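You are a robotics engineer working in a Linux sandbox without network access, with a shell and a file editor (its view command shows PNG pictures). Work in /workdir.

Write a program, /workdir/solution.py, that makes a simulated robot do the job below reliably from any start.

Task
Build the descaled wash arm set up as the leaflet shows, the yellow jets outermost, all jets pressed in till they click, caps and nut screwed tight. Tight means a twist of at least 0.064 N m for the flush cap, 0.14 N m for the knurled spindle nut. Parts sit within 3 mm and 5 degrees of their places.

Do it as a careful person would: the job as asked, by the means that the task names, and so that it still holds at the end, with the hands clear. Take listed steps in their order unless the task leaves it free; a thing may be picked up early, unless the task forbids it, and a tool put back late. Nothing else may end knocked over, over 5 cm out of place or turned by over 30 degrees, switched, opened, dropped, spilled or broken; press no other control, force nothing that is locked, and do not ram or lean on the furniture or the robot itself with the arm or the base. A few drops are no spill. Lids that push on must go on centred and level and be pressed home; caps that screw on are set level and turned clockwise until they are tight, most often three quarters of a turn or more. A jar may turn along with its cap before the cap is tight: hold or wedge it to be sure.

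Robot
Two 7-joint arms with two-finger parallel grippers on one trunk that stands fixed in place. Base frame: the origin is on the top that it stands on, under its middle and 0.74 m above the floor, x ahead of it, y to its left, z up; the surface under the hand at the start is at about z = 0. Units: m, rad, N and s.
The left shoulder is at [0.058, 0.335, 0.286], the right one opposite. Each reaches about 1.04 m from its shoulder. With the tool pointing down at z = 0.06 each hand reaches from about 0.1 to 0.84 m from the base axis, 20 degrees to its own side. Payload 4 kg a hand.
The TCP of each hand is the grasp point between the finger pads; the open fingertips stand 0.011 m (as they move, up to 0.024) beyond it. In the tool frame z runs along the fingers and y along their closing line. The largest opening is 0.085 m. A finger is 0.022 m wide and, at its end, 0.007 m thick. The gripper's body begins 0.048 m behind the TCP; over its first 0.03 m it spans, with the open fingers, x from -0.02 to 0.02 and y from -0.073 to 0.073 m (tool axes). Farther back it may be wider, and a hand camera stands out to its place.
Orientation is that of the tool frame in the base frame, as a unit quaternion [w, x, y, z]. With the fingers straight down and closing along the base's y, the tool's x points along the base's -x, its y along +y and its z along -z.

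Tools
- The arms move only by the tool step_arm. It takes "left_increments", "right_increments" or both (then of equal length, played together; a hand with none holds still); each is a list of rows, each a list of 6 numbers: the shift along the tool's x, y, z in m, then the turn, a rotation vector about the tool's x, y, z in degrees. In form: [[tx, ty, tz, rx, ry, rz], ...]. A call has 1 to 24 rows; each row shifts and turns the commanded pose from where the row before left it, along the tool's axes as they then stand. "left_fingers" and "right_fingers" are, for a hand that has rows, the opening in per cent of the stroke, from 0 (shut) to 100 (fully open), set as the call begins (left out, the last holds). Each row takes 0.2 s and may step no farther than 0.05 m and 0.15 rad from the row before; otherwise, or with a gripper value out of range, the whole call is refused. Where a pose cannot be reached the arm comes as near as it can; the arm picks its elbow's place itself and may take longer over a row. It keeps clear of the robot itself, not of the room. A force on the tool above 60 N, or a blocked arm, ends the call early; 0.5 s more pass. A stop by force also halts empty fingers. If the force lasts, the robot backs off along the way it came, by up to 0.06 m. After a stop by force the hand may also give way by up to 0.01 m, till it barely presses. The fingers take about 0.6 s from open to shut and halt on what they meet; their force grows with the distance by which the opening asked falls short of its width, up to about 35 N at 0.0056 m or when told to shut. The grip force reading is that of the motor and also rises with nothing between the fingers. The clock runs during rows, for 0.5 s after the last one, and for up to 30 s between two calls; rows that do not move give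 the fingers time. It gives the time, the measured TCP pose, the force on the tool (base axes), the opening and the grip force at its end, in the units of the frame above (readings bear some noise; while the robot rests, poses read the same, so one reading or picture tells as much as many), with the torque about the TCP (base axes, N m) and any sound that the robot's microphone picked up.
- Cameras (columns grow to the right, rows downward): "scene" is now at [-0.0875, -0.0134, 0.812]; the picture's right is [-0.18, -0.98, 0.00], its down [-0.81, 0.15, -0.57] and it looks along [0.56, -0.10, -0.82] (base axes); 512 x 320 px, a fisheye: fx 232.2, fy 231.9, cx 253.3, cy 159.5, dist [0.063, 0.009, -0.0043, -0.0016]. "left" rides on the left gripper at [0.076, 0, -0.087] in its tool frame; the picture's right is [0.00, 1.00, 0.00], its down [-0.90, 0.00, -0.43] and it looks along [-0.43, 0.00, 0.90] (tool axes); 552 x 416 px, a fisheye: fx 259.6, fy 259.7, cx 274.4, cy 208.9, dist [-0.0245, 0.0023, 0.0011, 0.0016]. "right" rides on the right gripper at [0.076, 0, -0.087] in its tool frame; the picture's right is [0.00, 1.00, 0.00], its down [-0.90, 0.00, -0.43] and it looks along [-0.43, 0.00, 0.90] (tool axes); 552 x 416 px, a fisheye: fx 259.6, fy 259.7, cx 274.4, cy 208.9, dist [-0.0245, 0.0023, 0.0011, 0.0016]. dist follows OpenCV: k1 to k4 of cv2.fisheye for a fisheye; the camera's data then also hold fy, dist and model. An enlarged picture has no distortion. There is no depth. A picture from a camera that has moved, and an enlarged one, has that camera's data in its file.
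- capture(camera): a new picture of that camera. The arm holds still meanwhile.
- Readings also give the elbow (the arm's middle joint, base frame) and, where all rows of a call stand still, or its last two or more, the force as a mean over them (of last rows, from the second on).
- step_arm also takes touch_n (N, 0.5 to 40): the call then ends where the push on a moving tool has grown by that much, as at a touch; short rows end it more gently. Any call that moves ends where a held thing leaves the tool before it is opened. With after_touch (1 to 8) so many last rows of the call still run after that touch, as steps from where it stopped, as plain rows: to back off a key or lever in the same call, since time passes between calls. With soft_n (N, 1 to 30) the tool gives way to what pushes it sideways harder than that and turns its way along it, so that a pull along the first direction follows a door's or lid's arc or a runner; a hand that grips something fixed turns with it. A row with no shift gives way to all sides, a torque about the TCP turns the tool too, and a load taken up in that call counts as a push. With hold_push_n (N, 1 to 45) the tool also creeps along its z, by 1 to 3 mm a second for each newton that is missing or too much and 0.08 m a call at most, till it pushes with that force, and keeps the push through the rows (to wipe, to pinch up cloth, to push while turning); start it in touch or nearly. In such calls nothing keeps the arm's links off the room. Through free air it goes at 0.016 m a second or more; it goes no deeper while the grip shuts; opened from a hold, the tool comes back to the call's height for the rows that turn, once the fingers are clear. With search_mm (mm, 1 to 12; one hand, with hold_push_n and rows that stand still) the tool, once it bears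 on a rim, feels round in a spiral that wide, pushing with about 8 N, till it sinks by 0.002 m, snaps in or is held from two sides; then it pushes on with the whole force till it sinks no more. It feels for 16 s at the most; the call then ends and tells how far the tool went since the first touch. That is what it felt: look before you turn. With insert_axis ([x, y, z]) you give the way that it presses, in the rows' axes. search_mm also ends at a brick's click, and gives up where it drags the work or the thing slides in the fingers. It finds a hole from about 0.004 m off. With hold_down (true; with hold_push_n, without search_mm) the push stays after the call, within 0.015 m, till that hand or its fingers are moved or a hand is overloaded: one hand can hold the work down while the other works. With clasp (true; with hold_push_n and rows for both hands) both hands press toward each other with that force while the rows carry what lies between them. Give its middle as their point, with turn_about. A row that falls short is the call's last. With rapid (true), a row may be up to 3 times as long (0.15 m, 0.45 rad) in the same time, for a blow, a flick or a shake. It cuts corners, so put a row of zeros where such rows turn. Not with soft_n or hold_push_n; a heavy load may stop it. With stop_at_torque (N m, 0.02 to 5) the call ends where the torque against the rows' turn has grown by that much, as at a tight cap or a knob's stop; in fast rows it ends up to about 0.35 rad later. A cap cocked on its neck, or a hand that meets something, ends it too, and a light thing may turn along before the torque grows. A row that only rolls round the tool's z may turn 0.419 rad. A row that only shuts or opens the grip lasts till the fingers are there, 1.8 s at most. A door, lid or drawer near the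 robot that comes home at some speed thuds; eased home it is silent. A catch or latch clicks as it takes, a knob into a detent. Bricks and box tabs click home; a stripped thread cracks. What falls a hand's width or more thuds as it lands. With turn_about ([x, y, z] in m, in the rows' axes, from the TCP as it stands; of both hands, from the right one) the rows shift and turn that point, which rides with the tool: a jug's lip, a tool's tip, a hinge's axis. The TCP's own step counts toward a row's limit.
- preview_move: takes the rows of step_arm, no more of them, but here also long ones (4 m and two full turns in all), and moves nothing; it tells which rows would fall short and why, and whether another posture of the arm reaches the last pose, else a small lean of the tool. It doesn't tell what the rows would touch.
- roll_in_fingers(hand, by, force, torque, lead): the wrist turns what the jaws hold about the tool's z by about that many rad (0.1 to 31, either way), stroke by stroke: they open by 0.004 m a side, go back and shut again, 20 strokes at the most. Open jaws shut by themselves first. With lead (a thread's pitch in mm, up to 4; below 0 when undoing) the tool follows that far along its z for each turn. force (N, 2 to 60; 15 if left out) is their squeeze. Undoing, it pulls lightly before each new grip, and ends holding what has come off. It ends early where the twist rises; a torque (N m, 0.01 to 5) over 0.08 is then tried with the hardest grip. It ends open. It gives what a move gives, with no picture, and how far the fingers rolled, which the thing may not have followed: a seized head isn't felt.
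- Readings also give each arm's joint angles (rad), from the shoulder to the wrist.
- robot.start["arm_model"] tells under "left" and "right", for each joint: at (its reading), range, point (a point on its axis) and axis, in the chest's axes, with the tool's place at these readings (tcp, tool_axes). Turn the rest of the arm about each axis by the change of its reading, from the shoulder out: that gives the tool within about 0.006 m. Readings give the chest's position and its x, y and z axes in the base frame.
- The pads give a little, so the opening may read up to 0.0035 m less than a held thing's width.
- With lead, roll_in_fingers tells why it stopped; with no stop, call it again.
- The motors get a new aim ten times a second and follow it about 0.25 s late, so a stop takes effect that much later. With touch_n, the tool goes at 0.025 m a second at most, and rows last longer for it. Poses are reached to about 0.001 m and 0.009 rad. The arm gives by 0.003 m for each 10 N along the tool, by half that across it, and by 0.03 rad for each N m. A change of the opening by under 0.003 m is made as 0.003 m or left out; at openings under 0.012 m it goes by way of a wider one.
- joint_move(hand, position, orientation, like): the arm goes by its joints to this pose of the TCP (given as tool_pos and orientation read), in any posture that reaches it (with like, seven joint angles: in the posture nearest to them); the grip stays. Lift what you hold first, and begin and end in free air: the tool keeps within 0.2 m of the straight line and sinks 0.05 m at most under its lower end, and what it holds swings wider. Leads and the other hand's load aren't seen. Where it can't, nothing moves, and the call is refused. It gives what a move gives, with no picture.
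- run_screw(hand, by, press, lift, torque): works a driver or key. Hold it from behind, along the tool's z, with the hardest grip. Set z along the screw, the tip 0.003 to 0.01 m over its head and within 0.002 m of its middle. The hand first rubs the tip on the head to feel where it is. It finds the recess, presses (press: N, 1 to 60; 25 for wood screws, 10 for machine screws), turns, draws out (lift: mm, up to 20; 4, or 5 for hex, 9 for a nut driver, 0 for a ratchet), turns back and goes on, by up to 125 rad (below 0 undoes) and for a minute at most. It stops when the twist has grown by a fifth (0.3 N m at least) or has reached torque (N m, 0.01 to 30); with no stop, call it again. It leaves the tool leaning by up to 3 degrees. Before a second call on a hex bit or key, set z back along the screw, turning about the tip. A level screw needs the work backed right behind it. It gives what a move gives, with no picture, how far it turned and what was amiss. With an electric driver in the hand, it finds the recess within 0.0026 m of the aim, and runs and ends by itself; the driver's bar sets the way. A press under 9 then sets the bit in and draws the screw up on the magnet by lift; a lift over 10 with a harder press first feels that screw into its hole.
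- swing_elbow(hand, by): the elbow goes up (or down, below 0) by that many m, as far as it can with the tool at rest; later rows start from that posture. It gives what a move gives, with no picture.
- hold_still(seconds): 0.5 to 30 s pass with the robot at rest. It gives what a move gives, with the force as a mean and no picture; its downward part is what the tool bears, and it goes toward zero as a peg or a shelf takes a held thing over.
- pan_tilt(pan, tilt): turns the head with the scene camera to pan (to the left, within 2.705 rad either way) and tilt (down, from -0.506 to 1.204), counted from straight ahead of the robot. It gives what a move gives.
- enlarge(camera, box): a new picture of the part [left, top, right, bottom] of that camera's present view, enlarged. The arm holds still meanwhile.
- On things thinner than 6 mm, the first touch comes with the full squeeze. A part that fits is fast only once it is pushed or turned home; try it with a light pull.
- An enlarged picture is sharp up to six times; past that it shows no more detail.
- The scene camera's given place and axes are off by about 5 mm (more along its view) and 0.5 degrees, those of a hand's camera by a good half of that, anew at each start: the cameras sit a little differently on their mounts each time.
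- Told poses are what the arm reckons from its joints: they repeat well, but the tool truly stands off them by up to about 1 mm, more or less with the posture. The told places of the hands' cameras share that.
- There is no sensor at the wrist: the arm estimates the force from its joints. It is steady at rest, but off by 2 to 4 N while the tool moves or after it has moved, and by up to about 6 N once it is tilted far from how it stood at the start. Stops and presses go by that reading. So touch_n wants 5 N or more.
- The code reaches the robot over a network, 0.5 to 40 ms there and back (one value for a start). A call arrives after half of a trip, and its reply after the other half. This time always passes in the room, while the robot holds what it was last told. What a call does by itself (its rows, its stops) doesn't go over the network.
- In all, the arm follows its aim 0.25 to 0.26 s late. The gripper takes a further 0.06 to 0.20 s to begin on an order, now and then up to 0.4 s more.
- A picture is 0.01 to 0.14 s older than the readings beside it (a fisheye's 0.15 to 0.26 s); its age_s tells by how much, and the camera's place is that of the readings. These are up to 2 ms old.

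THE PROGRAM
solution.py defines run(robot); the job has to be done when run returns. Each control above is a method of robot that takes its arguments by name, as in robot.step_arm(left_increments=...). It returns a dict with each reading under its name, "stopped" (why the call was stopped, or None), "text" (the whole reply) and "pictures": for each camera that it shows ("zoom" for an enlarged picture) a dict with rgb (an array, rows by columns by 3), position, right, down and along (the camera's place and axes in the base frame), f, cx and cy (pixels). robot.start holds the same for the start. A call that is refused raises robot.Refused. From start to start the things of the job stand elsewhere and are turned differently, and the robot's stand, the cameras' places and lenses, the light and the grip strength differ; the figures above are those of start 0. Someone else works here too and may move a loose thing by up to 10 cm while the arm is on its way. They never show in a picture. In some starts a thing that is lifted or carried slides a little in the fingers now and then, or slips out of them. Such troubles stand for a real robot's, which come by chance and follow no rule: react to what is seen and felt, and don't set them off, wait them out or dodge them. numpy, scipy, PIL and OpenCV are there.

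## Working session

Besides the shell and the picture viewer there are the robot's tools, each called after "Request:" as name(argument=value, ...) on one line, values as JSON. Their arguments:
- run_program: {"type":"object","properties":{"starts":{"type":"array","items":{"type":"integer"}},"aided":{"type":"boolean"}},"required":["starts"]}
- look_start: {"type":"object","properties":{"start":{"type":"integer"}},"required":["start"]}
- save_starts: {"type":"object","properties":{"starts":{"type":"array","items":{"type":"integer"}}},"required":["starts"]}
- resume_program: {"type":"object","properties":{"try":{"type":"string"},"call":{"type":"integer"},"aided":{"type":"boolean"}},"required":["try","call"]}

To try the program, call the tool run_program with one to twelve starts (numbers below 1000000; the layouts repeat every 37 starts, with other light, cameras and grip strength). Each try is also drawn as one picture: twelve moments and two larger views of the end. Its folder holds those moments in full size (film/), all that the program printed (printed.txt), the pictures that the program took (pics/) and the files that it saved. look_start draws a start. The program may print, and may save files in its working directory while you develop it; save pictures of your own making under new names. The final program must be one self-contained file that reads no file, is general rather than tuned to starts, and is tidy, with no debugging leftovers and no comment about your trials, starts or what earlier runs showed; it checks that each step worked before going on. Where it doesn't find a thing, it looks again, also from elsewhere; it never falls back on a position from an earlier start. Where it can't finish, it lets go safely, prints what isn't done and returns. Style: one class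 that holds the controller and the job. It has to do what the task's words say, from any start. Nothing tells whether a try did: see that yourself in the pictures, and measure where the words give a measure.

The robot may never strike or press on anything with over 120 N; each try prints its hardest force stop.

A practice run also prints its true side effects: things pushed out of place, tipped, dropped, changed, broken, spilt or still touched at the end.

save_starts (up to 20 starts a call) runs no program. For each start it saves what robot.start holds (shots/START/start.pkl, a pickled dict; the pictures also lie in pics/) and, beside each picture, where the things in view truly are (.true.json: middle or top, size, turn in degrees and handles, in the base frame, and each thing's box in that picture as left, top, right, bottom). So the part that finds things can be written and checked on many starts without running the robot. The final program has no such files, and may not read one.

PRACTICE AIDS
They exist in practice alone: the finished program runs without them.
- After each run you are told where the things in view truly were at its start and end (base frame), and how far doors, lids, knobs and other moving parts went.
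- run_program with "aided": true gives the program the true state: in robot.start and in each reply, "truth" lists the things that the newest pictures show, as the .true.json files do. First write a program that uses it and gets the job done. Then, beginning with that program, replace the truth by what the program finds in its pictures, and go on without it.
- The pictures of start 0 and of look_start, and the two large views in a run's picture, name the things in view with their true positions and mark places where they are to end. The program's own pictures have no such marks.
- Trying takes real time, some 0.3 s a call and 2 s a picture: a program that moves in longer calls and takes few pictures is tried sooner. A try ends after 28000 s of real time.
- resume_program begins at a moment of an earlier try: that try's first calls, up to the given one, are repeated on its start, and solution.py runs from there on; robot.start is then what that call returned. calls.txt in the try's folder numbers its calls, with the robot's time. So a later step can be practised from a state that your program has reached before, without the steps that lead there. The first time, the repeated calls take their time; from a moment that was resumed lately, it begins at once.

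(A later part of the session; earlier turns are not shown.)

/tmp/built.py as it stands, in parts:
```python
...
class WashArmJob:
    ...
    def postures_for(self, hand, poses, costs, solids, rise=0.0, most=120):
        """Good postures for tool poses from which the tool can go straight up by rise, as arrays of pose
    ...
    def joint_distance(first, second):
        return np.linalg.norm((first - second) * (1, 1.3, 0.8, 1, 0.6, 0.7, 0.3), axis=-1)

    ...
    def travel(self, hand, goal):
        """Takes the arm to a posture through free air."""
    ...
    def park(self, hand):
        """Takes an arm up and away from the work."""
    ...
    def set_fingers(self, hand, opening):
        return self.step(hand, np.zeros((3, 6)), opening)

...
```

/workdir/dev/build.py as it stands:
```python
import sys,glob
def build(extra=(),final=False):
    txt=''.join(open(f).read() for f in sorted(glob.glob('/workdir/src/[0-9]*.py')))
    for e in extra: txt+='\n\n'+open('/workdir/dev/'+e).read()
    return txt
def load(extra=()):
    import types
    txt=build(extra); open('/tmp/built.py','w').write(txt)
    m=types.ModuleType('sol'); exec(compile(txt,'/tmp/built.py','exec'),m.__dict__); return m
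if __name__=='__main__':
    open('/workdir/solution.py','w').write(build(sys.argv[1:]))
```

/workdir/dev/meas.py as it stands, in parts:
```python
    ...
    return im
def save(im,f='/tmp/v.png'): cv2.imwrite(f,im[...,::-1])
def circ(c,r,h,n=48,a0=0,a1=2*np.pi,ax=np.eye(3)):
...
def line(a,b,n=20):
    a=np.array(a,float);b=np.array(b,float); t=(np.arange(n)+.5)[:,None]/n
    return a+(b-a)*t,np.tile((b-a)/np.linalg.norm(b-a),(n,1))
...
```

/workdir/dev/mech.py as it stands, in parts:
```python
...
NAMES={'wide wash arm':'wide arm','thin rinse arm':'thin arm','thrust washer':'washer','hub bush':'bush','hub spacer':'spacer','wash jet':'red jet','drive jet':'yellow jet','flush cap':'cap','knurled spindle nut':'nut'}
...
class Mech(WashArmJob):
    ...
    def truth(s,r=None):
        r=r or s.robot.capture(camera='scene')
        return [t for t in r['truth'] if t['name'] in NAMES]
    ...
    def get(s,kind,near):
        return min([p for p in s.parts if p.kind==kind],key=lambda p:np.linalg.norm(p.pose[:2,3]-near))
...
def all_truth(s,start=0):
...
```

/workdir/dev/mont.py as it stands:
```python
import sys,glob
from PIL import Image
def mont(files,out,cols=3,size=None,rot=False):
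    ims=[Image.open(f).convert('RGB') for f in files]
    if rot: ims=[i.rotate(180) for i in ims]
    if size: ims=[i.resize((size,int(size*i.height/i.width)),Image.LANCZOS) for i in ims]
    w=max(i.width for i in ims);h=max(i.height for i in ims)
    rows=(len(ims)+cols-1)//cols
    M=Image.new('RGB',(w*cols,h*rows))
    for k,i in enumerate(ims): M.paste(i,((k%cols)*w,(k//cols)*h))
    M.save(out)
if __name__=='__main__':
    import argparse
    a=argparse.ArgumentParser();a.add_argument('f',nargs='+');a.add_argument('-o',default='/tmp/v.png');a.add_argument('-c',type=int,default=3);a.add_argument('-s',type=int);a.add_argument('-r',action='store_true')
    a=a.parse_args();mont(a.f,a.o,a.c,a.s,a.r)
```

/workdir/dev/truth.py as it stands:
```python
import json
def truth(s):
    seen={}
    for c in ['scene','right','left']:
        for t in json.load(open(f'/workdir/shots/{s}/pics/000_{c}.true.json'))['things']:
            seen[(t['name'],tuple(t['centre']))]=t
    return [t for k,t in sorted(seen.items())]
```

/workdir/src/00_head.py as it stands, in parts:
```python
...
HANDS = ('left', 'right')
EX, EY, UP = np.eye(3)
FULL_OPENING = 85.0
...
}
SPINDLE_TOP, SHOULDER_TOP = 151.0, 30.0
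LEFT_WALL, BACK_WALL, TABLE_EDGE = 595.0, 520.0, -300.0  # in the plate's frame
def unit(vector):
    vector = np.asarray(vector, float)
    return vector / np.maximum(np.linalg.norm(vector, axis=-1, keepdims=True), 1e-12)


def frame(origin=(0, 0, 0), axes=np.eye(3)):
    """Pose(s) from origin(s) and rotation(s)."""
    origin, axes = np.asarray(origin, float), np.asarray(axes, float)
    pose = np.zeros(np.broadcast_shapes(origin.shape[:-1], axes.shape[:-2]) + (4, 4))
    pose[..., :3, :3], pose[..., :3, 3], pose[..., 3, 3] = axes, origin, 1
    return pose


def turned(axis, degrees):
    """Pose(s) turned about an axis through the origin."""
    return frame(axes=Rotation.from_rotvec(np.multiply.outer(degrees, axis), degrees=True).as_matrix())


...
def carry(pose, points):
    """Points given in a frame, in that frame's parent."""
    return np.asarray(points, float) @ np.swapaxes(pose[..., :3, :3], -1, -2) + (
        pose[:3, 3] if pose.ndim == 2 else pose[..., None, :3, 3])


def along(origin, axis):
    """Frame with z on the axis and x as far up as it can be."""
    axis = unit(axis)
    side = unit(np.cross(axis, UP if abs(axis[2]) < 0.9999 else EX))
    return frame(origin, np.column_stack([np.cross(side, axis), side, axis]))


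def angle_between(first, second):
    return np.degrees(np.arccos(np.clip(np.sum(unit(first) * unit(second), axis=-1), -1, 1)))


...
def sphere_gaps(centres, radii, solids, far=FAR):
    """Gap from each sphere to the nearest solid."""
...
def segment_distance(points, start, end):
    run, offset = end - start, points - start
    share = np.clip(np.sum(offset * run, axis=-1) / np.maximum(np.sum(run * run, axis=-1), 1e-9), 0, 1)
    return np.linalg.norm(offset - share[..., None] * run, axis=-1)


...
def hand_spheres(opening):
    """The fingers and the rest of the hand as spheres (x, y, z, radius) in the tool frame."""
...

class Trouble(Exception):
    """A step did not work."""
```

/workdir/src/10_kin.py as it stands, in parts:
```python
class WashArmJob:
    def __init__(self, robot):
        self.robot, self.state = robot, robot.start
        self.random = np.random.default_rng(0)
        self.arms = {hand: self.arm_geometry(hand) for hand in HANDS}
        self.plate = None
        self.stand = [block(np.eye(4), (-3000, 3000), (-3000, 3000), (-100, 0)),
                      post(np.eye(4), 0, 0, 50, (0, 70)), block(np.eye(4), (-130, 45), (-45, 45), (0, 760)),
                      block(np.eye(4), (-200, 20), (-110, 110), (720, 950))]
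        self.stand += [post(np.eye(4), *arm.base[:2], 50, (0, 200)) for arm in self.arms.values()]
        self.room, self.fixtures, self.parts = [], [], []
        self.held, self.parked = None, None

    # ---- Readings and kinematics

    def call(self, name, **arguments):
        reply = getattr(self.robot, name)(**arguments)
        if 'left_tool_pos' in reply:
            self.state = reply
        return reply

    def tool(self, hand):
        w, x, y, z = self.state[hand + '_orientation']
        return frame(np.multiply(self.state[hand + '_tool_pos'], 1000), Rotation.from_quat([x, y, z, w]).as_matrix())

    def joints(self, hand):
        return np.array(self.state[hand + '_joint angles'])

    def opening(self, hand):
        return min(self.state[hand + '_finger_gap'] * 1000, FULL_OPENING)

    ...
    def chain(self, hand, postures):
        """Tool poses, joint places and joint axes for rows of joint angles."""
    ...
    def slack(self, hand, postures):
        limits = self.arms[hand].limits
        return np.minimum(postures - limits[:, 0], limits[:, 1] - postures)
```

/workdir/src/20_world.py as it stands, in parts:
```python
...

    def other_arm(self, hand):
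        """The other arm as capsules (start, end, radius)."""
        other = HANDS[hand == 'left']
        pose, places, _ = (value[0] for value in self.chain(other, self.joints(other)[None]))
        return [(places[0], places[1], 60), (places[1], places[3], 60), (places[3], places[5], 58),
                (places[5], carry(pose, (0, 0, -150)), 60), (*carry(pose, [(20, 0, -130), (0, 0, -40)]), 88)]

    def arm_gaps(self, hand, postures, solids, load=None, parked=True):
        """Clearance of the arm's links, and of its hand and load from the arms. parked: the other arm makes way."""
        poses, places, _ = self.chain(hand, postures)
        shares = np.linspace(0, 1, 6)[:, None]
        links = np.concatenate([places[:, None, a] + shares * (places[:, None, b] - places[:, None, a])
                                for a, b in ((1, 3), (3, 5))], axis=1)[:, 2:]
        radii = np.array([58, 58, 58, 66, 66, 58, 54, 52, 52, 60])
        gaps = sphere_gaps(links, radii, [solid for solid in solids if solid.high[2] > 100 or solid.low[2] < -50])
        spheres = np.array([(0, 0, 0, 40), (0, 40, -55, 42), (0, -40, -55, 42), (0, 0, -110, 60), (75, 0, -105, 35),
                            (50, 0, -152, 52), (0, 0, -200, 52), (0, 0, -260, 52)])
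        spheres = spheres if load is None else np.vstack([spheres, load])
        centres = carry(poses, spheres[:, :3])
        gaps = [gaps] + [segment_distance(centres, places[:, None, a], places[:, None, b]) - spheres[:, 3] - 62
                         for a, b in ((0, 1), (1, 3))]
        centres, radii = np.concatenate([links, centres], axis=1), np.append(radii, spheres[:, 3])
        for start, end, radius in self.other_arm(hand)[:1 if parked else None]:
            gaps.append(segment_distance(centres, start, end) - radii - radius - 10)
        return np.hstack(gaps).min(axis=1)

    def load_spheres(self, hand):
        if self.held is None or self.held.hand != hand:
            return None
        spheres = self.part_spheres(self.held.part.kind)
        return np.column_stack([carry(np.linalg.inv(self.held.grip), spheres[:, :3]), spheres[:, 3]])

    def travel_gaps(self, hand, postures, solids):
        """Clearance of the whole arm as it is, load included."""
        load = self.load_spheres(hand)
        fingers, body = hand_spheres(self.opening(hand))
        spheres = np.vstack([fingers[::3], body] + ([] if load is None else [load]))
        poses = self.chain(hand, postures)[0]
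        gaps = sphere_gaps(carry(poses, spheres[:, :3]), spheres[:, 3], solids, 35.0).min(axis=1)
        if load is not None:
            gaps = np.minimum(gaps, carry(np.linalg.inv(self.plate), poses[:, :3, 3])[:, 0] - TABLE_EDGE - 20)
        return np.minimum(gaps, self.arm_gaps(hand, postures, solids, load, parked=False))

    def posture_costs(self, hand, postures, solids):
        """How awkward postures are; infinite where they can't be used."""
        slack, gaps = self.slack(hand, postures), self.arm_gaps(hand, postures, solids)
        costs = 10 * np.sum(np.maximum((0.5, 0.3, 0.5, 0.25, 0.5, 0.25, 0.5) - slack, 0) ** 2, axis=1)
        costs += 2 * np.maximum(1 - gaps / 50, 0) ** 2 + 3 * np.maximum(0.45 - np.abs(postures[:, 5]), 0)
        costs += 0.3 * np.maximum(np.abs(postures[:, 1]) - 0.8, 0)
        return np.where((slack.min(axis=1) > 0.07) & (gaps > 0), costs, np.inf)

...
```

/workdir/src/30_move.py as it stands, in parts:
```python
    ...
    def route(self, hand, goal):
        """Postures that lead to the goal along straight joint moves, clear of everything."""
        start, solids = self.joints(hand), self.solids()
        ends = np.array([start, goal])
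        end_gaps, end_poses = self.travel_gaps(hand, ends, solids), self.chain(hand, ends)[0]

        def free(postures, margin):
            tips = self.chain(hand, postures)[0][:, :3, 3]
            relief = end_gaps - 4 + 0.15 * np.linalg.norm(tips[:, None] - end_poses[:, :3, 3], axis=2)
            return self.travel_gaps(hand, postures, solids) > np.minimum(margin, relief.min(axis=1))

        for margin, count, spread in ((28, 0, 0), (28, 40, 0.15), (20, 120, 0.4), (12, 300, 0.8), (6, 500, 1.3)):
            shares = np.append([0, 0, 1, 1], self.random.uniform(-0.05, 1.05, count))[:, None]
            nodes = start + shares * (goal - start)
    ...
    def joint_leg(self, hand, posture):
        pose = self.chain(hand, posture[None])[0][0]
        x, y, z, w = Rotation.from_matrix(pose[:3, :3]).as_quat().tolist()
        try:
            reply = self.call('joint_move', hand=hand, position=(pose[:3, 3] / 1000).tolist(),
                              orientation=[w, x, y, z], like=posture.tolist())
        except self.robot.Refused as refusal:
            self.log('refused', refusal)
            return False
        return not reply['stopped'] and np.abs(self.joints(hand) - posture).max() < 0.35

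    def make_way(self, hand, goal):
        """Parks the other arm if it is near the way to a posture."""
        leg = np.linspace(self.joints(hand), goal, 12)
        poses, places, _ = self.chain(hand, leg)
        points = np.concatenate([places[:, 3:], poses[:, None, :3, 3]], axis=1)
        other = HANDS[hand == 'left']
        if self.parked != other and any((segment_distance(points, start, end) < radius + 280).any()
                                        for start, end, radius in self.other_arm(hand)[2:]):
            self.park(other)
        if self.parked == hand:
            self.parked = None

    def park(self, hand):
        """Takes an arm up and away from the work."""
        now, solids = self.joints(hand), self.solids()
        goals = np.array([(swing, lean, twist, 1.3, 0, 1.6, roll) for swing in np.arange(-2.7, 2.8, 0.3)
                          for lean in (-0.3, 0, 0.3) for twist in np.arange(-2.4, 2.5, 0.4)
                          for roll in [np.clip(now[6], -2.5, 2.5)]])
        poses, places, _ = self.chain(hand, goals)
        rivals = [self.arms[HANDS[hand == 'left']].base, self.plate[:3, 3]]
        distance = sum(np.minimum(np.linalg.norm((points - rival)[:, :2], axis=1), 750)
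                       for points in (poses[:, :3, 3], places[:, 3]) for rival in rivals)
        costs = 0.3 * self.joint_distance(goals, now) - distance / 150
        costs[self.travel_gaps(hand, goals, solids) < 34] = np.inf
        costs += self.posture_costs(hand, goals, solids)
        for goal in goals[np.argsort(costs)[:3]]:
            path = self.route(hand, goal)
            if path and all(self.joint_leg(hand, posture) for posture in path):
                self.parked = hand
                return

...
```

```bash
cd /workdir && python3 - <<'E'
p='src/20_world.py'; t=open(p).read()
a=t.index("    def arm_gaps("); b=t.index("    def load_spheres(")
t=t[:a]+'''    def arm_gaps(self, hand, postures, solids, load=None, parked=True):
        """Spheres of the arm with the clearance of each: of the links from everything, of the hand and its load
        from the two arms. parked: the other arm will make way."""
        poses, places, _ = self.chain(hand, postures)
        shares = np.linspace(0, 1, 6)[:, None]
        links = np.concatenate([places[:, None, a] + shares * (places[:, None, b] - places[:, None, a])
                                for a, b in ((1, 3), (3, 5))], axis=1)[:, 2:]
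        radii = np.array([58, 58, 58, 66, 66, 58, 54, 52, 52, 60])
        gaps = sphere_gaps(links, radii, [solid for solid in solids if solid.high[2] > 100 or solid.low[2] < -50])
        spheres = HAND_OUTLINE if load is None else np.vstack([HAND_OUTLINE, load])
        centres = carry(poses, spheres[:, :3])
        own = [segment_distance(centres, places[:, None, a], places[:, None, b]) for a, b in ((0, 1), (1, 3))]
        gaps = np.hstack([gaps, np.minimum(*own) - spheres[:, 3] - 62])
        centres, radii = np.concatenate([links, centres], axis=1), np.append(radii, spheres[:, 3])
        for start, end, radius in self.capsules(HANDS[hand == 'left'])[:1 if parked else None]:
            gaps = np.minimum(gaps, segment_distance(centres, start, end) - radii - radius - 10)
        return centres, gaps

'''+t[b:]
a=t.index("    def other_arm("); b=t.index("    def arm_gaps(")
t=t[:a]+'''    def capsules(self, hand):
        """An arm as it stands, as (start, end, radius)."""
        pose, places, _ = (value[0] for value in self.chain(hand, self.joints(hand)[None]))
        return [(places[0], places[1], 60), (places[1], places[3], 60), (places[3], places[5], 58),
                (places[5], carry(pose, (0, 0, -150)), 60), (*carry(pose, [(20, 0, -130), (0, 0, -40)]), 88)]

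'''+t[b:]
a=t.index("    def travel_gaps("); b=t.index("    def posture_costs(")
t=t[:a]+'''    def travel_gaps(self, hand, postures, solids):
        """Spheres of the whole arm and its load with the clearance of each. A load has to stay over the table."""
        load = self.load_spheres(hand)
        fingers, body = hand_spheres(self.opening(hand))
        spheres = np.vstack([fingers[::3], body] + ([] if load is None else [load]))
        centres = carry(self.chain(hand, postures)[0], spheres[:, :3])
        gaps = sphere_gaps(centres, spheres[:, 3], solids, 35.0)
        if load is not None:
            gaps[:, -1] = np.minimum(gaps[:, -1], carry(np.linalg.inv(self.plate), centres[:, -1])[:, 0] - TABLE_EDGE)
        links, link_gaps = self.arm_gaps(hand, postures, solids, load, parked=False)
        return np.concatenate([centres, links], axis=1), np.hstack([gaps, link_gaps])

'''+t[b:]
t=t.replace("slack, gaps = self.slack(hand, postures), self.arm_gaps(hand, postures, solids)\n","slack, gaps = self.slack(hand, postures), self.arm_gaps(hand, postures, solids)[1].min(axis=1)\n")
open(p,'w').write(t)
p='src/30_move.py'; t=open(p).read()
t=t.replace("""        end_gaps, end_poses = self.travel_gaps(hand, ends, solids), self.chain(hand, ends)[0]
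""","""        (end_centres, end_gaps), end_poses = self.travel_gaps(hand, ends, solids), self.chain(hand, ends)[0]
""")
t=t.replace("""            tips = self.chain(hand, postures)[0][:, :3, 3]
            relief = end_gaps - 4 + 0.15 * np.linalg.norm(tips[:, None] - end_poses[:, :3, 3], axis=2)
            return self.travel_gaps(hand, postures, solids) > np.minimum(margin, relief.min(axis=1))
""","""            centres, gaps = self.travel_gaps(hand, postures, solids)
            relief = end_gaps - 3 + 0.12 * np.linalg.norm(centres[:, None] - end_centres, axis=3)
            return (gaps > np.minimum(margin, relief.min(axis=1))).all(axis=1)
""")
t=t.replace("self.other_arm(hand)[2:]","self.capsules(other)[2:]")
t=t.replace("costs[self.travel_gaps(hand, goals, solids) < 34] = np.inf","costs[self.travel_gaps(hand, goals, solids)[1].min(axis=1) < 34] = np.inf")
open(p,'w').write(t)
p='src/00_head.py'; t=open(p).read()
t=t.replace("SPINDLE_TOP, SHOULDER_TOP","""HAND_OUTLINE = np.array([(0, 0, 0, 40), (0, 40, -55, 42), (0, -40, -55, 42), (0, 0, -110, 60), (75, 0, -105, 35),
                         (50, 0, -152, 52), (0, 0, -200, 52), (0, 0, -260, 52)])  # spheres in the tool frame
SPINDLE_TOP, SHOULDER_TOP""",1)
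open(p,'w').write(t)
p='src/10_kin.py'; t=open(p).read()
t=t.replace("        self.plate = None\n","        self.mounts = {camera: np.eye(4) for camera in HANDS + ('scene',)}\n        self.plate = None\n")
open(p,'w').write(t)
E
cat > src/40_pic.py <<'E'
    # ---- Pictures

    def picture(self, camera, shot):
        """A camera's picture with its lens, its told pose and a mask of where the robot does not hide the view."""
        left, _, right = np.linalg.svd(np.column_stack([shot['right'], shot['down'], shot['along']]))
        view = Record(camera=camera, rgb=np.ascontiguousarray(shot['rgb']), told=frame(
            np.multiply(shot['position'], 1000), left @ right), focus=np.array([shot['f'], shot.get('fy', shot['f'])]),
            middle=np.array([shot['cx'], shot['cy']]), lens=shot['dist'] if shot.get('model') == 'fisheye' else None)
        spheres = [(*place, 55) for place in np.linspace(*MAST, 12)]
        for hand in HANDS:
            for start, end, radius in self.capsules(hand)[:3 if hand == camera else None]:
                spheres += [(*place, radius) for place in np.linspace(start, end, 8)]
            spheres += [(*self.arms[hand].base[:2], height, 52) for height in (15, 60, 110)]
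        if camera in HANDS:
            own = np.vstack(hand_spheres(self.opening(camera)))
            own = own[(own[:, 0] < 30) & (own[:, 2] > -100)]
            spheres += list(np.column_stack([carry(self.tool(camera), own[:, :3]), own[:, 3]]))
        view.free = np.ones(view.rgb.shape[:2], np.uint8)
        self.paint_spheres(view, view.free, np.array(spheres), 0)
        return view

    def eye(self, view):
        return view.told @ self.mounts[view.camera]

    def project(self, view, points, eye=None):
        """Pixels of points; those behind the camera fall far outside of the picture."""
        local = carry(np.linalg.inv(self.eye(view) if eye is None else eye), points)
        if view.lens is None:
            return view.middle + view.focus * local[..., :2] / np.maximum(local[..., 2:], 1.0)
        spread = np.maximum(np.linalg.norm(local[..., :2], axis=-1, keepdims=True), 1e-9)
        angle = np.minimum(np.arctan2(spread, local[..., 2:]), 1.6)
        bent = angle * np.polyval(np.append(view.lens[::-1], 1), angle ** 2)
        return view.middle + view.focus * local[..., :2] * bent / spread

    def paint_spheres(self, view, mask, spheres, value):
        eye = self.eye(view)
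        rays = spheres[:, :3] - eye[:3, 3]
        across = unit(np.cross(rays, eye[:3, 0] + 0.01))
        upright = unit(np.cross(rays, across))
        turn = np.linspace(0, 2 * np.pi, 12, endpoint=False)[:, None, None]
        rims = spheres[:, :3] + 1.08 * spheres[:, 3:] * (across * np.cos(turn) + upright * np.sin(turn))
        ahead = rays @ eye[:3, 2] > np.maximum(0.2 * np.linalg.norm(rays, axis=1), spheres[:, 3])
        for rim in np.swapaxes(self.project(view, rims[:, ahead]), 0, 1):
            cv2.fillConvexPoly(mask, np.clip(rim, -3000, 3000).round().astype(np.int32), value)

    def paint_hull(self, view, mask, points, value):
        pixels = np.clip(self.project(view, points), -5000, 5000).round().astype(np.int32)
        cv2.fillConvexPoly(mask, cv2.convexHull(pixels), value)

    @staticmethod
    def sample(image, pixels):
        pixels = np.clip(pixels, -9, 9999).astype(np.float32)
        return cv2.remap(image, pixels[..., 0], pixels[..., 1], cv2.INTER_LINEAR)

    def from_above(self, view, grid, mask=None):
        """The picture's colours at a grid of points, and where these are in view."""
        pixels = self.project(view, grid)
        seen = self.sample((view.free if mask is None else mask).astype(np.float32), pixels) > 0.99
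        return self.sample(view.rgb.astype(np.float32), pixels), seen

    @staticmethod
    def match_outline(evidence, grid, pitch, paint, reach, yaws):
        """Best pose on the grid for a template; paint gives its weights at x and y of its own frame."""
        steps = np.arange(-(reach // pitch), reach // pitch + 1) * pitch
        rows, columns = np.meshgrid(steps, steps, indexing='ij')
        basis = frame(axes=np.column_stack([unit(grid[1, 0] - grid[0, 0]), unit(grid[0, 1] - grid[0, 0]), UP]))
        best = (-np.inf, None)
        for yaw in yaws:
            cos, sin = math.cos(math.radians(yaw)), math.sin(math.radians(yaw))
            weights = paint(cos * rows + sin * columns, cos * columns - sin * rows).astype(np.float32)
            scores = cv2.filter2D(evidence.astype(np.float32), -1, weights, borderType=cv2.BORDER_CONSTANT)
            spot = np.unravel_index(np.argmax(scores), scores.shape)
            score = scores[spot] / weights[weights > 0].sum()
            if score > best[0]:
                best = (score, frame(grid[spot] * (1, 1, 0)) @ basis @ turned(UP, yaw))
        return best

    def find_plate(self, views):
        """The plate's rough pose: a dark strip with a bright collar in its middle."""
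        pitch = 4.0
        grid = table_grid(np.eye(4), (50, 750), (-600, 800), pitch, 10)
        evidence, weight = 0.0, 0.0
        for view in views:
            colours, seen = self.from_above(view, grid)
            if seen.mean() > 0.05:
                table = np.percentile(colours[seen], 70, axis=0)
                dark = np.clip((0.62 - (colours / table).max(axis=2)) / 0.1, -1, 1)
                evidence, weight = evidence + dark * seen, weight + seen

        def paint(x, y):
            outside = np.maximum(np.abs(x) - 35, np.abs(y) - 200)
            return np.select([np.hypot(x, y) < 22, outside < 0, outside < 20], [-1.0, 1.0, -0.6 - (np.abs(y) > 200)])
        evidence = evidence / np.maximum(weight, 1) + 0.6 * (weight > 0)
        return self.match_outline(evidence, grid, pitch, paint, 230, np.arange(-75, 76, 1.5))

E
python3 - <<'E'
p='/workdir/src/00_head.py'; t=open(p).read()
t=t.replace("def angle_between(",'''def table_grid(pose, x, y, pitch, height):
    """Level grid of points in a frame; rows run along its x, columns along its y."""
    return carry(pose, np.stack(np.meshgrid(np.arange(*x, pitch), np.arange(*y, pitch), [height], indexing='ij'),
                                axis=-1)[:, :, 0])


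def angle_between(''',1)
t=t.replace("SPINDLE_TOP, SHOULDER_TOP =","MAST = ((0, 0, 0), (-90, 0, 720))\nSPINDLE_TOP, SHOULDER_TOP =",1)
open(p,'w').write(t)
E
cat > dev/off.py <<'E'
import sys,pickle,time,glob,json; sys.path.insert(0,'/workdir/dev')
import numpy as np, build, cv2
np.set_printoptions(precision=2,suppress=True,linewidth=200)
S=build.load(['mech.py']); globals().update({k:v for k,v in S.__dict__.items() if not k.startswith('__')})
def job(s):
    return Mech(Record(start=pickle.load(open(f'/workdir/shots/{s}/start.pkl','rb'))))
def sheet(ims,cols,f='/tmp/v.png',size=None):
    ims=[np.ascontiguousarray(np.clip(i,0,255).astype(np.uint8)) for i in ims]
    ims=[np.dstack([i]*3) if i.ndim==2 else i for i in ims]
    if size: ims=[cv2.resize(i,(size,int(size*i.shape[0]/i.shape[1])),interpolation=cv2.INTER_AREA if size<i.shape[1] else cv2.INTER_CUBIC) for i in ims]
    h=max(i.shape[0] for i in ims); w=max(i.shape[1] for i in ims); rows=(len(ims)+cols-1)//cols
    M=np.zeros((rows*h,cols*w,3),np.uint8)
    for k,i in enumerate(ims): M[k//cols*h:k//cols*h+i.shape[0],k%cols*w:k%cols*w+i.shape[1]]=i
    cv2.imwrite(f,M[...,::-1])
def label(im,t,p=(4,14)):
    im=np.ascontiguousarray(np.clip(im,0,255).astype(np.uint8)); cv2.putText(im,str(t),p,0,0.45,(0,0,0),3); cv2.putText(im,str(t),p,0,0.45,(255,255,0),1); return im
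def yaw_of(T): return np.degrees(np.arctan2(T[1,0],T[0,0]))
E
cat > /tmp/t3.py <<'E'
import sys; sys.path.insert(0,'/workdir/dev')
from off import *
from truth import truth
ims=[]; plates={}
for s in range(25):
    J=job(s); t=time.time()
    vs=[J.picture(c,p) for c,p in J.state['pictures'].items()]
    sc,P=J.find_plate(vs); plates[s]=P; print(s,'%.2f'%sc,P[:2,3],yaw_of(P),'%.1fs'%(time.time()-t))
    g=table_grid(P,(-350,560),(-620,640),3.3,5); im,seen=J.from_above(vs[0],g); im=(im*(0.6+0.4*seen[...,None])).astype(np.uint8)
    f=lambda x,y:(int((y+620)/3.3),int((x+350)/3.3))
    cv2.rectangle(im,f(-35,-200),f(35,200),(255,0,255)); cv2.line(im,f(-350,595),f(560,595),(0,255,0)); cv2.line(im,f(520,-620),f(520,640),(0,255,0)); cv2.line(im,f(-300,-620),f(-300,640),(0,255,0))
    ims.append(label(im[::-1,::-1],s))
pickle.dump(plates,open('/workdir/dev/plates.pkl','wb'))
sheet(ims,5)
allp=[]
for s in range(25):
    for t in truth(s):
        if t['name'] in NAMES: allp.append((NAMES[t['name']],*carry(np.linalg.inv(plates[s]),np.array(t['centre'])*1000)))
for k in set(a[0] for a in allp):
    A=np.array([a[1:] for a in allp if a[0]==k]); print(k,len(A),A.min(0),A.max(0))
E
python3 /tmp/t3.py
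```

```text
0 1.52 [262. -20.] 0.0 0.3s
1 1.36 [258. -20.] 1.5000000000000002 0.3s
2 1.57 [262. -20.] 0.0 0.3s
3 1.39 [262. -20.] 0.0 0.3s
4 1.62 [258.  80.] 0.0 0.3s
5 1.44 [ 262. -116.] 0.0 0.3s
6 1.56 [262.  80.] 0.0 0.3s
7 1.55 [ 258. -120.] 0.0 0.3s
8 1.48 [258.  28.] 0.0 0.3s
9 1.47 [258. -20.] 0.0 0.3s
10 1.34 [262. 280.] 0.0 0.3s
11 1.48 [ 262. -124.] 0.0 0.3s
12 1.48 [258. 480.] 0.0 0.3s
13 1.47 [210.  32.] -1.5000000000000002 0.3s
14 1.50 [450. 372.] -45.00000000000001 0.3s
15 1.55 [262.  80.] 0.0 0.3s
16 1.30 [258. 276.] 0.0 0.3s
17 1.50 [258. -20.] 0.0 0.3s
18 1.60 [262. -20.] 0.0 0.3s
19 1.51 [ 262. -120.] 0.0 0.3s
20 1.45 [210.  80.] 0.0 0.3s
21 1.46 [ 262. -120.] 0.0 0.3s
22 1.22 [214. -16.] 0.0 0.3s
23 1.44 [258. -20.] 0.0 0.3s
24 1.48 [258.  28.] 0.0 0.3s
wide arm 25 [-103.    -21.11   15.  ] [132.  28.  29.]
cap 50 [-183. -459.    9.] [341. -31.  19.]
spacer 25 [-119.   -7.   12.] [311. 472.  22.]
thin arm 25 [ 85.55 -40.    21.  ] [208.  27.  26.]
nut 25 [-192.   62.   11.] [310. 450.  19.]
yellow jet 50 [-106. -463.    9.] [272.  44.  20.]
red jet 100 [-107.   -431.55    9.  ] [263.  71.  20.]
bush 50 [-211.  -30.   14.] [290. 467.  24.]
washer 50 [-239.     19.32    4.  ] [338. 460.  14.]
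```

View /tmp/v.png

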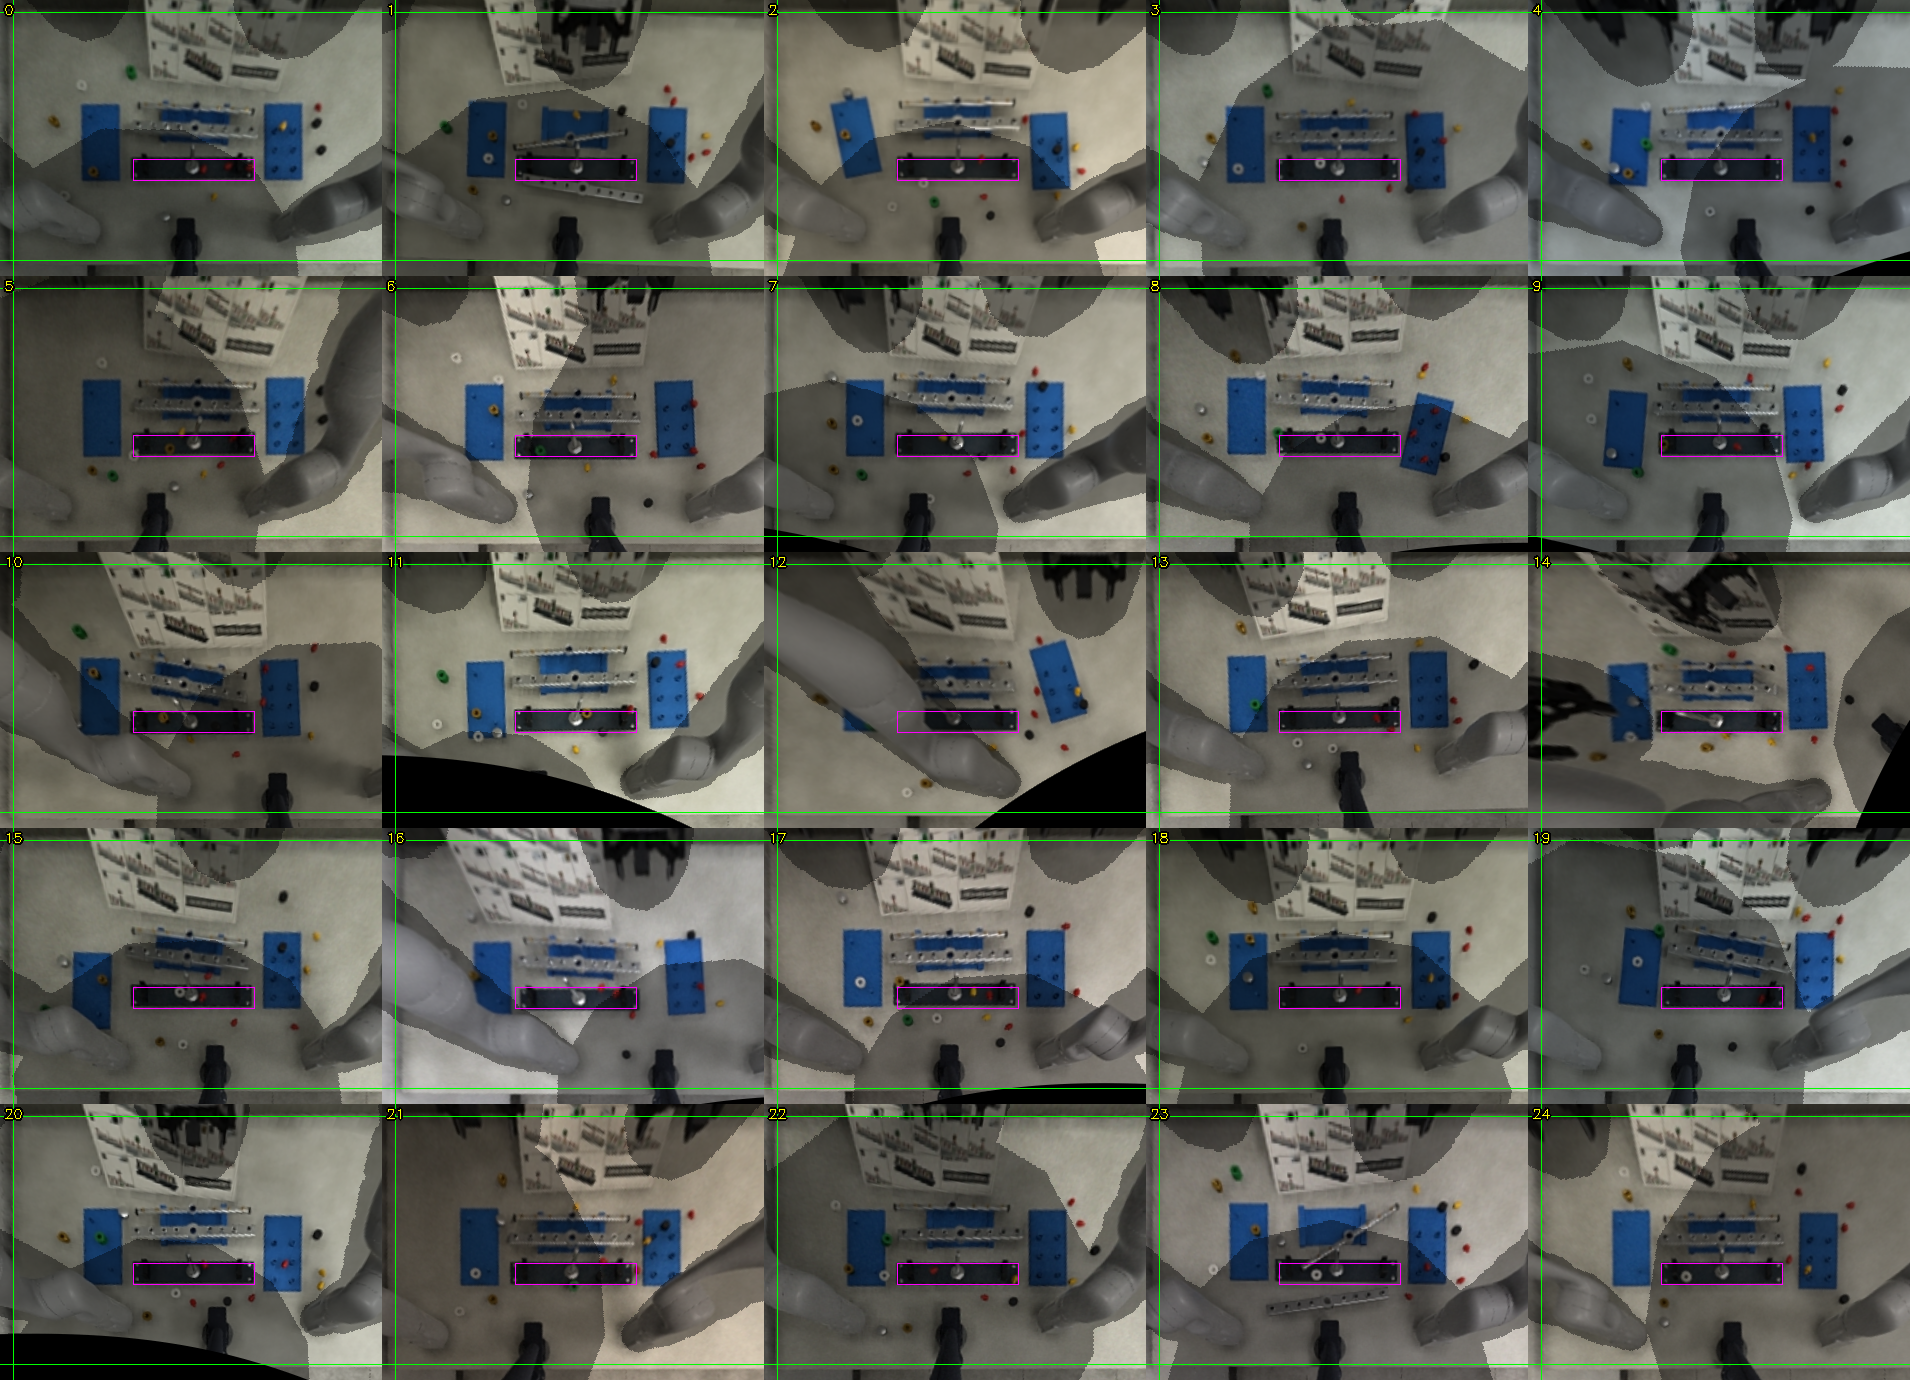

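```bash
cd /workdir && cat > src/41_look.py <<'E'
    def zoom(self, camera, target, size):
        """An enlarged picture of a place, about size mm across."""
        whole = self.lenses[camera]
        eye = whole.told if camera == 'scene' else self.tool(camera) @ whole.told
        height, width = whole.rgb.shape[:2]
        span = 2 * whole.focus[0] * math.atan2(size / 2, np.linalg.norm(target - eye[:3, 3]))
        span = int(np.clip(span, 60, height))
        left, top = np.clip(self.project(whole, target, eye) - span / 2, 0, (width - span, height - span)).astype(int)
        reply = self.call('enlarge', camera=camera, box=[int(v) for v in (left, top, left + span, top + span)])
        return self.picture(camera, reply['pictures']['zoom'])

    def hidden(self, eyes, target, solids, margin=4.0):
        """Whether something stands between the target and each of the camera places."""
        rays = eyes - target
        shares = np.linspace(0, 1, 40)[1:, None] ** 1.5
        points = target + unit(rays)[:, None] * 12 + shares * rays[:, None] * 0.85
        return sphere_gaps(points, 0, solids, 10.0).min(axis=1) < margin

    def look(self, target, distance, size, hands=HANDS, lean=15, earlier=(), but=(), off=20):
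        """Takes a hand camera to a view of a place that leans from the vertical by about so many degrees and differs
        from the earlier views, and gives the picture. off: the place's angle from the tool's z in that view."""
        solids, options = self.solids(), []
        ray = turned(EY, -off)[:3, 2]
        axes = np.array([turned(UP, yaw) @ turned(EX, side) @ turned(EY, 180 + slant) for yaw in range(0, 360, 20)
                         for slant in (-20, -5, 10, 25, 40) for side in (-20, 0, 20)] * 2)[:, :3, :3]
        ranges = distance * np.repeat([1, 1.25], len(axes) // 2)
        eyes = target - ranges[:, None] * (axes @ ray)
        costs = ((angle_between(eyes - target, UP) - lean) / 15) ** 2 + 4 * (ranges / distance - 1)
        costs += 6 * self.hidden(eyes, target, self.solids(*but))
        for view in earlier:
            costs += 4 * np.maximum(1 - angle_between(eyes - target, view.told[:3, 3] - target) / 35, 0)
            costs += 1.5 * np.maximum(1 - angle_between(axes[:, :, 1], view.told[:3, 0]) / 90, 0)
        for hand in hands:
            poses = frame(eyes - axes @ self.lenses[hand].told[:3, 3], axes)
            fingers, body = hand_spheres(FULL_OPENING)
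            spheres = np.vstack([fingers[::4], body])
            clear = np.flatnonzero(sphere_gaps(carry(poses, spheres[:, :3]), spheres[:, 3], solids, 30.0).min(axis=1) > 20)
            index, postures, totals = self.postures_for(hand, poses[clear], costs[clear], solids, most=300)
            totals += 0.4 * self.joint_distance(postures, self.joints(hand)) + (self.parked == hand)
            options += [(total, hand, posture) for total, posture in zip(totals, postures)]
        for _, hand, posture in sorted(options, key=lambda option: option[0])[:40:13]:
            try:
                self.travel(hand, posture)
            except Trouble:
                continue
            self.set_fingers(hand, FULL_OPENING)
            return self.zoom(hand, target, size)
        return None

E
python3 - <<'E'
p='/workdir/src/10_kin.py'; t=open(p).read()
t=t.replace("""        self.held, self.parked = None, None
""","""        self.held, self.parked = None, None
        self.lenses = {camera: self.picture(camera, shot) for camera, shot in self.state['pictures'].items()}
""")
open(p,'w').write(t)
p='/workdir/src/41_look.py'; t=open(p).read()
t=t.replace("""        eye = whole.told if camera == 'scene' else self.tool(camera) @ whole.told
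""","""        eye = whole.told if camera == 'scene' else self.tool(camera) @ CAMERA
""").replace("self.lenses[hand].told[:3, 3]","CAMERA[:3, 3]")
open(p,'w').write(t)
p='/workdir/src/00_head.py'; t=open(p).read()
t=t.replace("class Trouble(","""CAMERA = frame((76, 0, -87)) @ turned(EY, -25.5) @ turned(UP, 90)  # a hand camera in the tool frame


class Trouble(""")
open(p,'w').write(t)
E
cat >> dev/mech.py <<'E'
def dump(s,view,tag,**kw):
    s.n+=1
    d=dict(view.__dict__); d['state']={k:v for k,v in s.state.items() if k not in('pictures','text','arm_model','truth')}; d.update(kw)
    pickle.dump(d,open(f'v{s.n:03d}_{tag}.pkl','wb'))
E
cat > dev/m3.py <<'E'
def run(robot):
    s=Mech(robot); all_truth(s); P=s.plate
    print(np.linalg.inv(s.tool('left'))@s.lenses['left'].told, CAMERA)
    s.park('left')
    def at(h,eye,target,tag):
        best=None
        for roll in range(0,360,20):
            T=along(eye,np.array(target,float)-eye)@turned(UP,roll)@turned(EX,-12)@np.linalg.inv(CAMERA)
            i,q,c=s.postures_for(h,T[None],np.zeros(1),s.solids())
            for qq,cc in zip(q,c):
                cc+=0.3*s.joint_distance(qq,s.joints(h))
                if s.travel_gaps(h,qq[None],s.solids())[1].min()>20 and (best is None or cc<best[0]): best=(cc,qq)
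        if best is None: print('no view',tag); return
        s.travel(h,best[1]); s.set_fingers(h,85)
        dump(s,s.picture(h,s.call('capture',camera=h)['pictures'][h]),tag)
    at('right',np.array([50,-520,250.]),(-40,0,250),'mastside')
    at('right',np.array([-50,-560,700.]),(-60,0,650),'mastside')
    at('right',np.array([380,-250,300.]),(-40,0,300),'mastfront')
    at('right',np.array([380,-100,700.]),(-60,0,650),'mastfront')
    at('right',np.array([560,-560,200.]),(620,-300,130),'leaf')
    at('right',np.array([400,-450,330.]),(620,-200,130),'leaf')
    s.park('right')
    vs=[]
    for k in range(3):
        v=s.look(np.array([345,280,10.]),260,300,['left'],30,vs); vs.append(v); dump(s,v,'board')
    for pan in (2.7,-2.7):
        s.call('pan_tilt',pan=pan,tilt=0.3); s.call('capture',camera='scene')
    s.call('pan_tilt',pan=0.3,tilt=-0.5); s.call('capture',camera='scene')
E
python3 dev/build.py mech.py m3.py
```

```text
(no output)
```

Request:
run_program(starts=[0])

```text
start 0: the program ran to its end; ended at 113 s after 55 calls; force stops 0; side effects: none; picture: runs/020_start0/film.png
truly, at the start (base frame, m): wide wash arm middle [0.373, -0.03, 0.029], turned -93.0 degrees; thin rinse arm middle [0.443, -0.034, 0.026], turned -93.0 degrees; thrust washer middle [0.531, 0.34, 0.004], turned -180.0 degrees; thrust washer middle [0.171, 0.4, 0.004], turned 118.0 degrees; hub bush middle [0.406, 0.424, 0.014], turned 34.0 degrees; hub bush middle [0.238, 0.294, 0.022], turned 85.0 degrees; hub spacer middle [0.567, 0.177, 0.012], turned 72.0 degrees; drive jet middle [0.163, -0.09, 0.01], turned -24.0 degrees; wash jet middle [0.259, -0.137, 0.02], turned 116.0 degrees; wash jet middle [0.453, -0.434, 0.01], turned 115.0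 degrees; wash jet middle [0.254, -0.205, 0.02], turned -86.0 degrees; wash jet middle [0.251, -0.057, 0.02], turned 156.0 degrees; drive jet middle [0.39, -0.314, 0.018], turned -131.0 degrees; flush cap middle [0.403, -0.429, 0.009], turned 18.0 degrees; flush cap middle [0.315, -0.443, 0.009], turned 100.0 degrees; knurled spindle nut middle [0.1, 0.07, 0.011], turned 51.0 degrees
truly, at the end (base frame, m): wide wash arm middle [0.373, -0.03, 0.029], turned -93.0 degrees; thin rinse arm middle [0.443, -0.034, 0.026], turned -93.0 degrees; thrust washer middle [0.531, 0.34, 0.004], turned -180.0 degrees; thrust washer middle [0.171, 0.4, 0.004], turned 118.0 degrees; hub bush middle [0.406, 0.424, 0.014], turned 34.0 degrees; hub bush middle [0.238, 0.294, 0.022], turned 85.0 degrees; hub spacer middle [0.567, 0.177, 0.012], turned 72.0 degrees; drive jet middle [0.163, -0.09, 0.01], turned -24.0 degrees; wash jet middle [0.259, -0.137, 0.02], turned 116.0 degrees; wash jet middle [0.453, -0.434, 0.01], turned 115.0 degrees; wash jet middle [0.254, -0.205, 0.02], turned -86.0 degrees; wash jet middle [0.251, -0.057, 0.02], turned 156.0 degrees; drive jet middle [0.39, -0.314, 0.018], turned -131.0 degrees; flush cap middle [0.403, -0.429, 0.009], turned 18.0 degrees; flush cap middle [0.315, -0.443, 0.009], turned 100.0 degrees; knurled spindle nut middle [0.1, 0.07, 0.011], turned 51.0 degrees
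[[  0.    -0.9   -0.43  75.93]
 [  1.     0.    -0.    -0.87]
 [  0.    -0.43   0.9  -86.75]
 [  0.     0.     0.     1.  ]] [[  0.    -0.9   -0.43  76.  ]
 [  1.     0.     0.     0.  ]
 [  0.    -0.43   0.9  -87.  ]
 [  0.     0.     0.     1.  ]]
```

```bash
cd /workdir && ls runs/020_start0 runs/020_start0/pics | tr '\n' ' '; python3 dev/mont.py $(ls runs/020_start0/pics/*.png | grep -v 000_) -c 4 -s 480
```

```text
runs/020_start0: calls.txt film film.png pics printed.txt solution.py v001_mastside.pkl v002_mastside.pkl v003_mastfront.pkl v004_mastfront.pkl v005_leaf.pkl v006_leaf.pkl v007_board.pkl v008_board.pkl v009_board.pkl  runs/020_start0/pics: 000_left.json 000_left.png 000_right.json 000_right.png 000_scene.json 000_scene.png 020_right.json 020_right.png 025_right.json 025_right.png 031_right.json 031_right.png 034_right.json 034_right.png 040_right.json 040_right.png 044_right.json 044_right.png 056_zoom.json 056_zoom.png 059_zoom.json 059_zoom.png 065_zoom.json 065_zoom.png 067_scene.json 067_scene.png 069_scene.json 069_scene.png 071_scene.json 071_scene.png 
```

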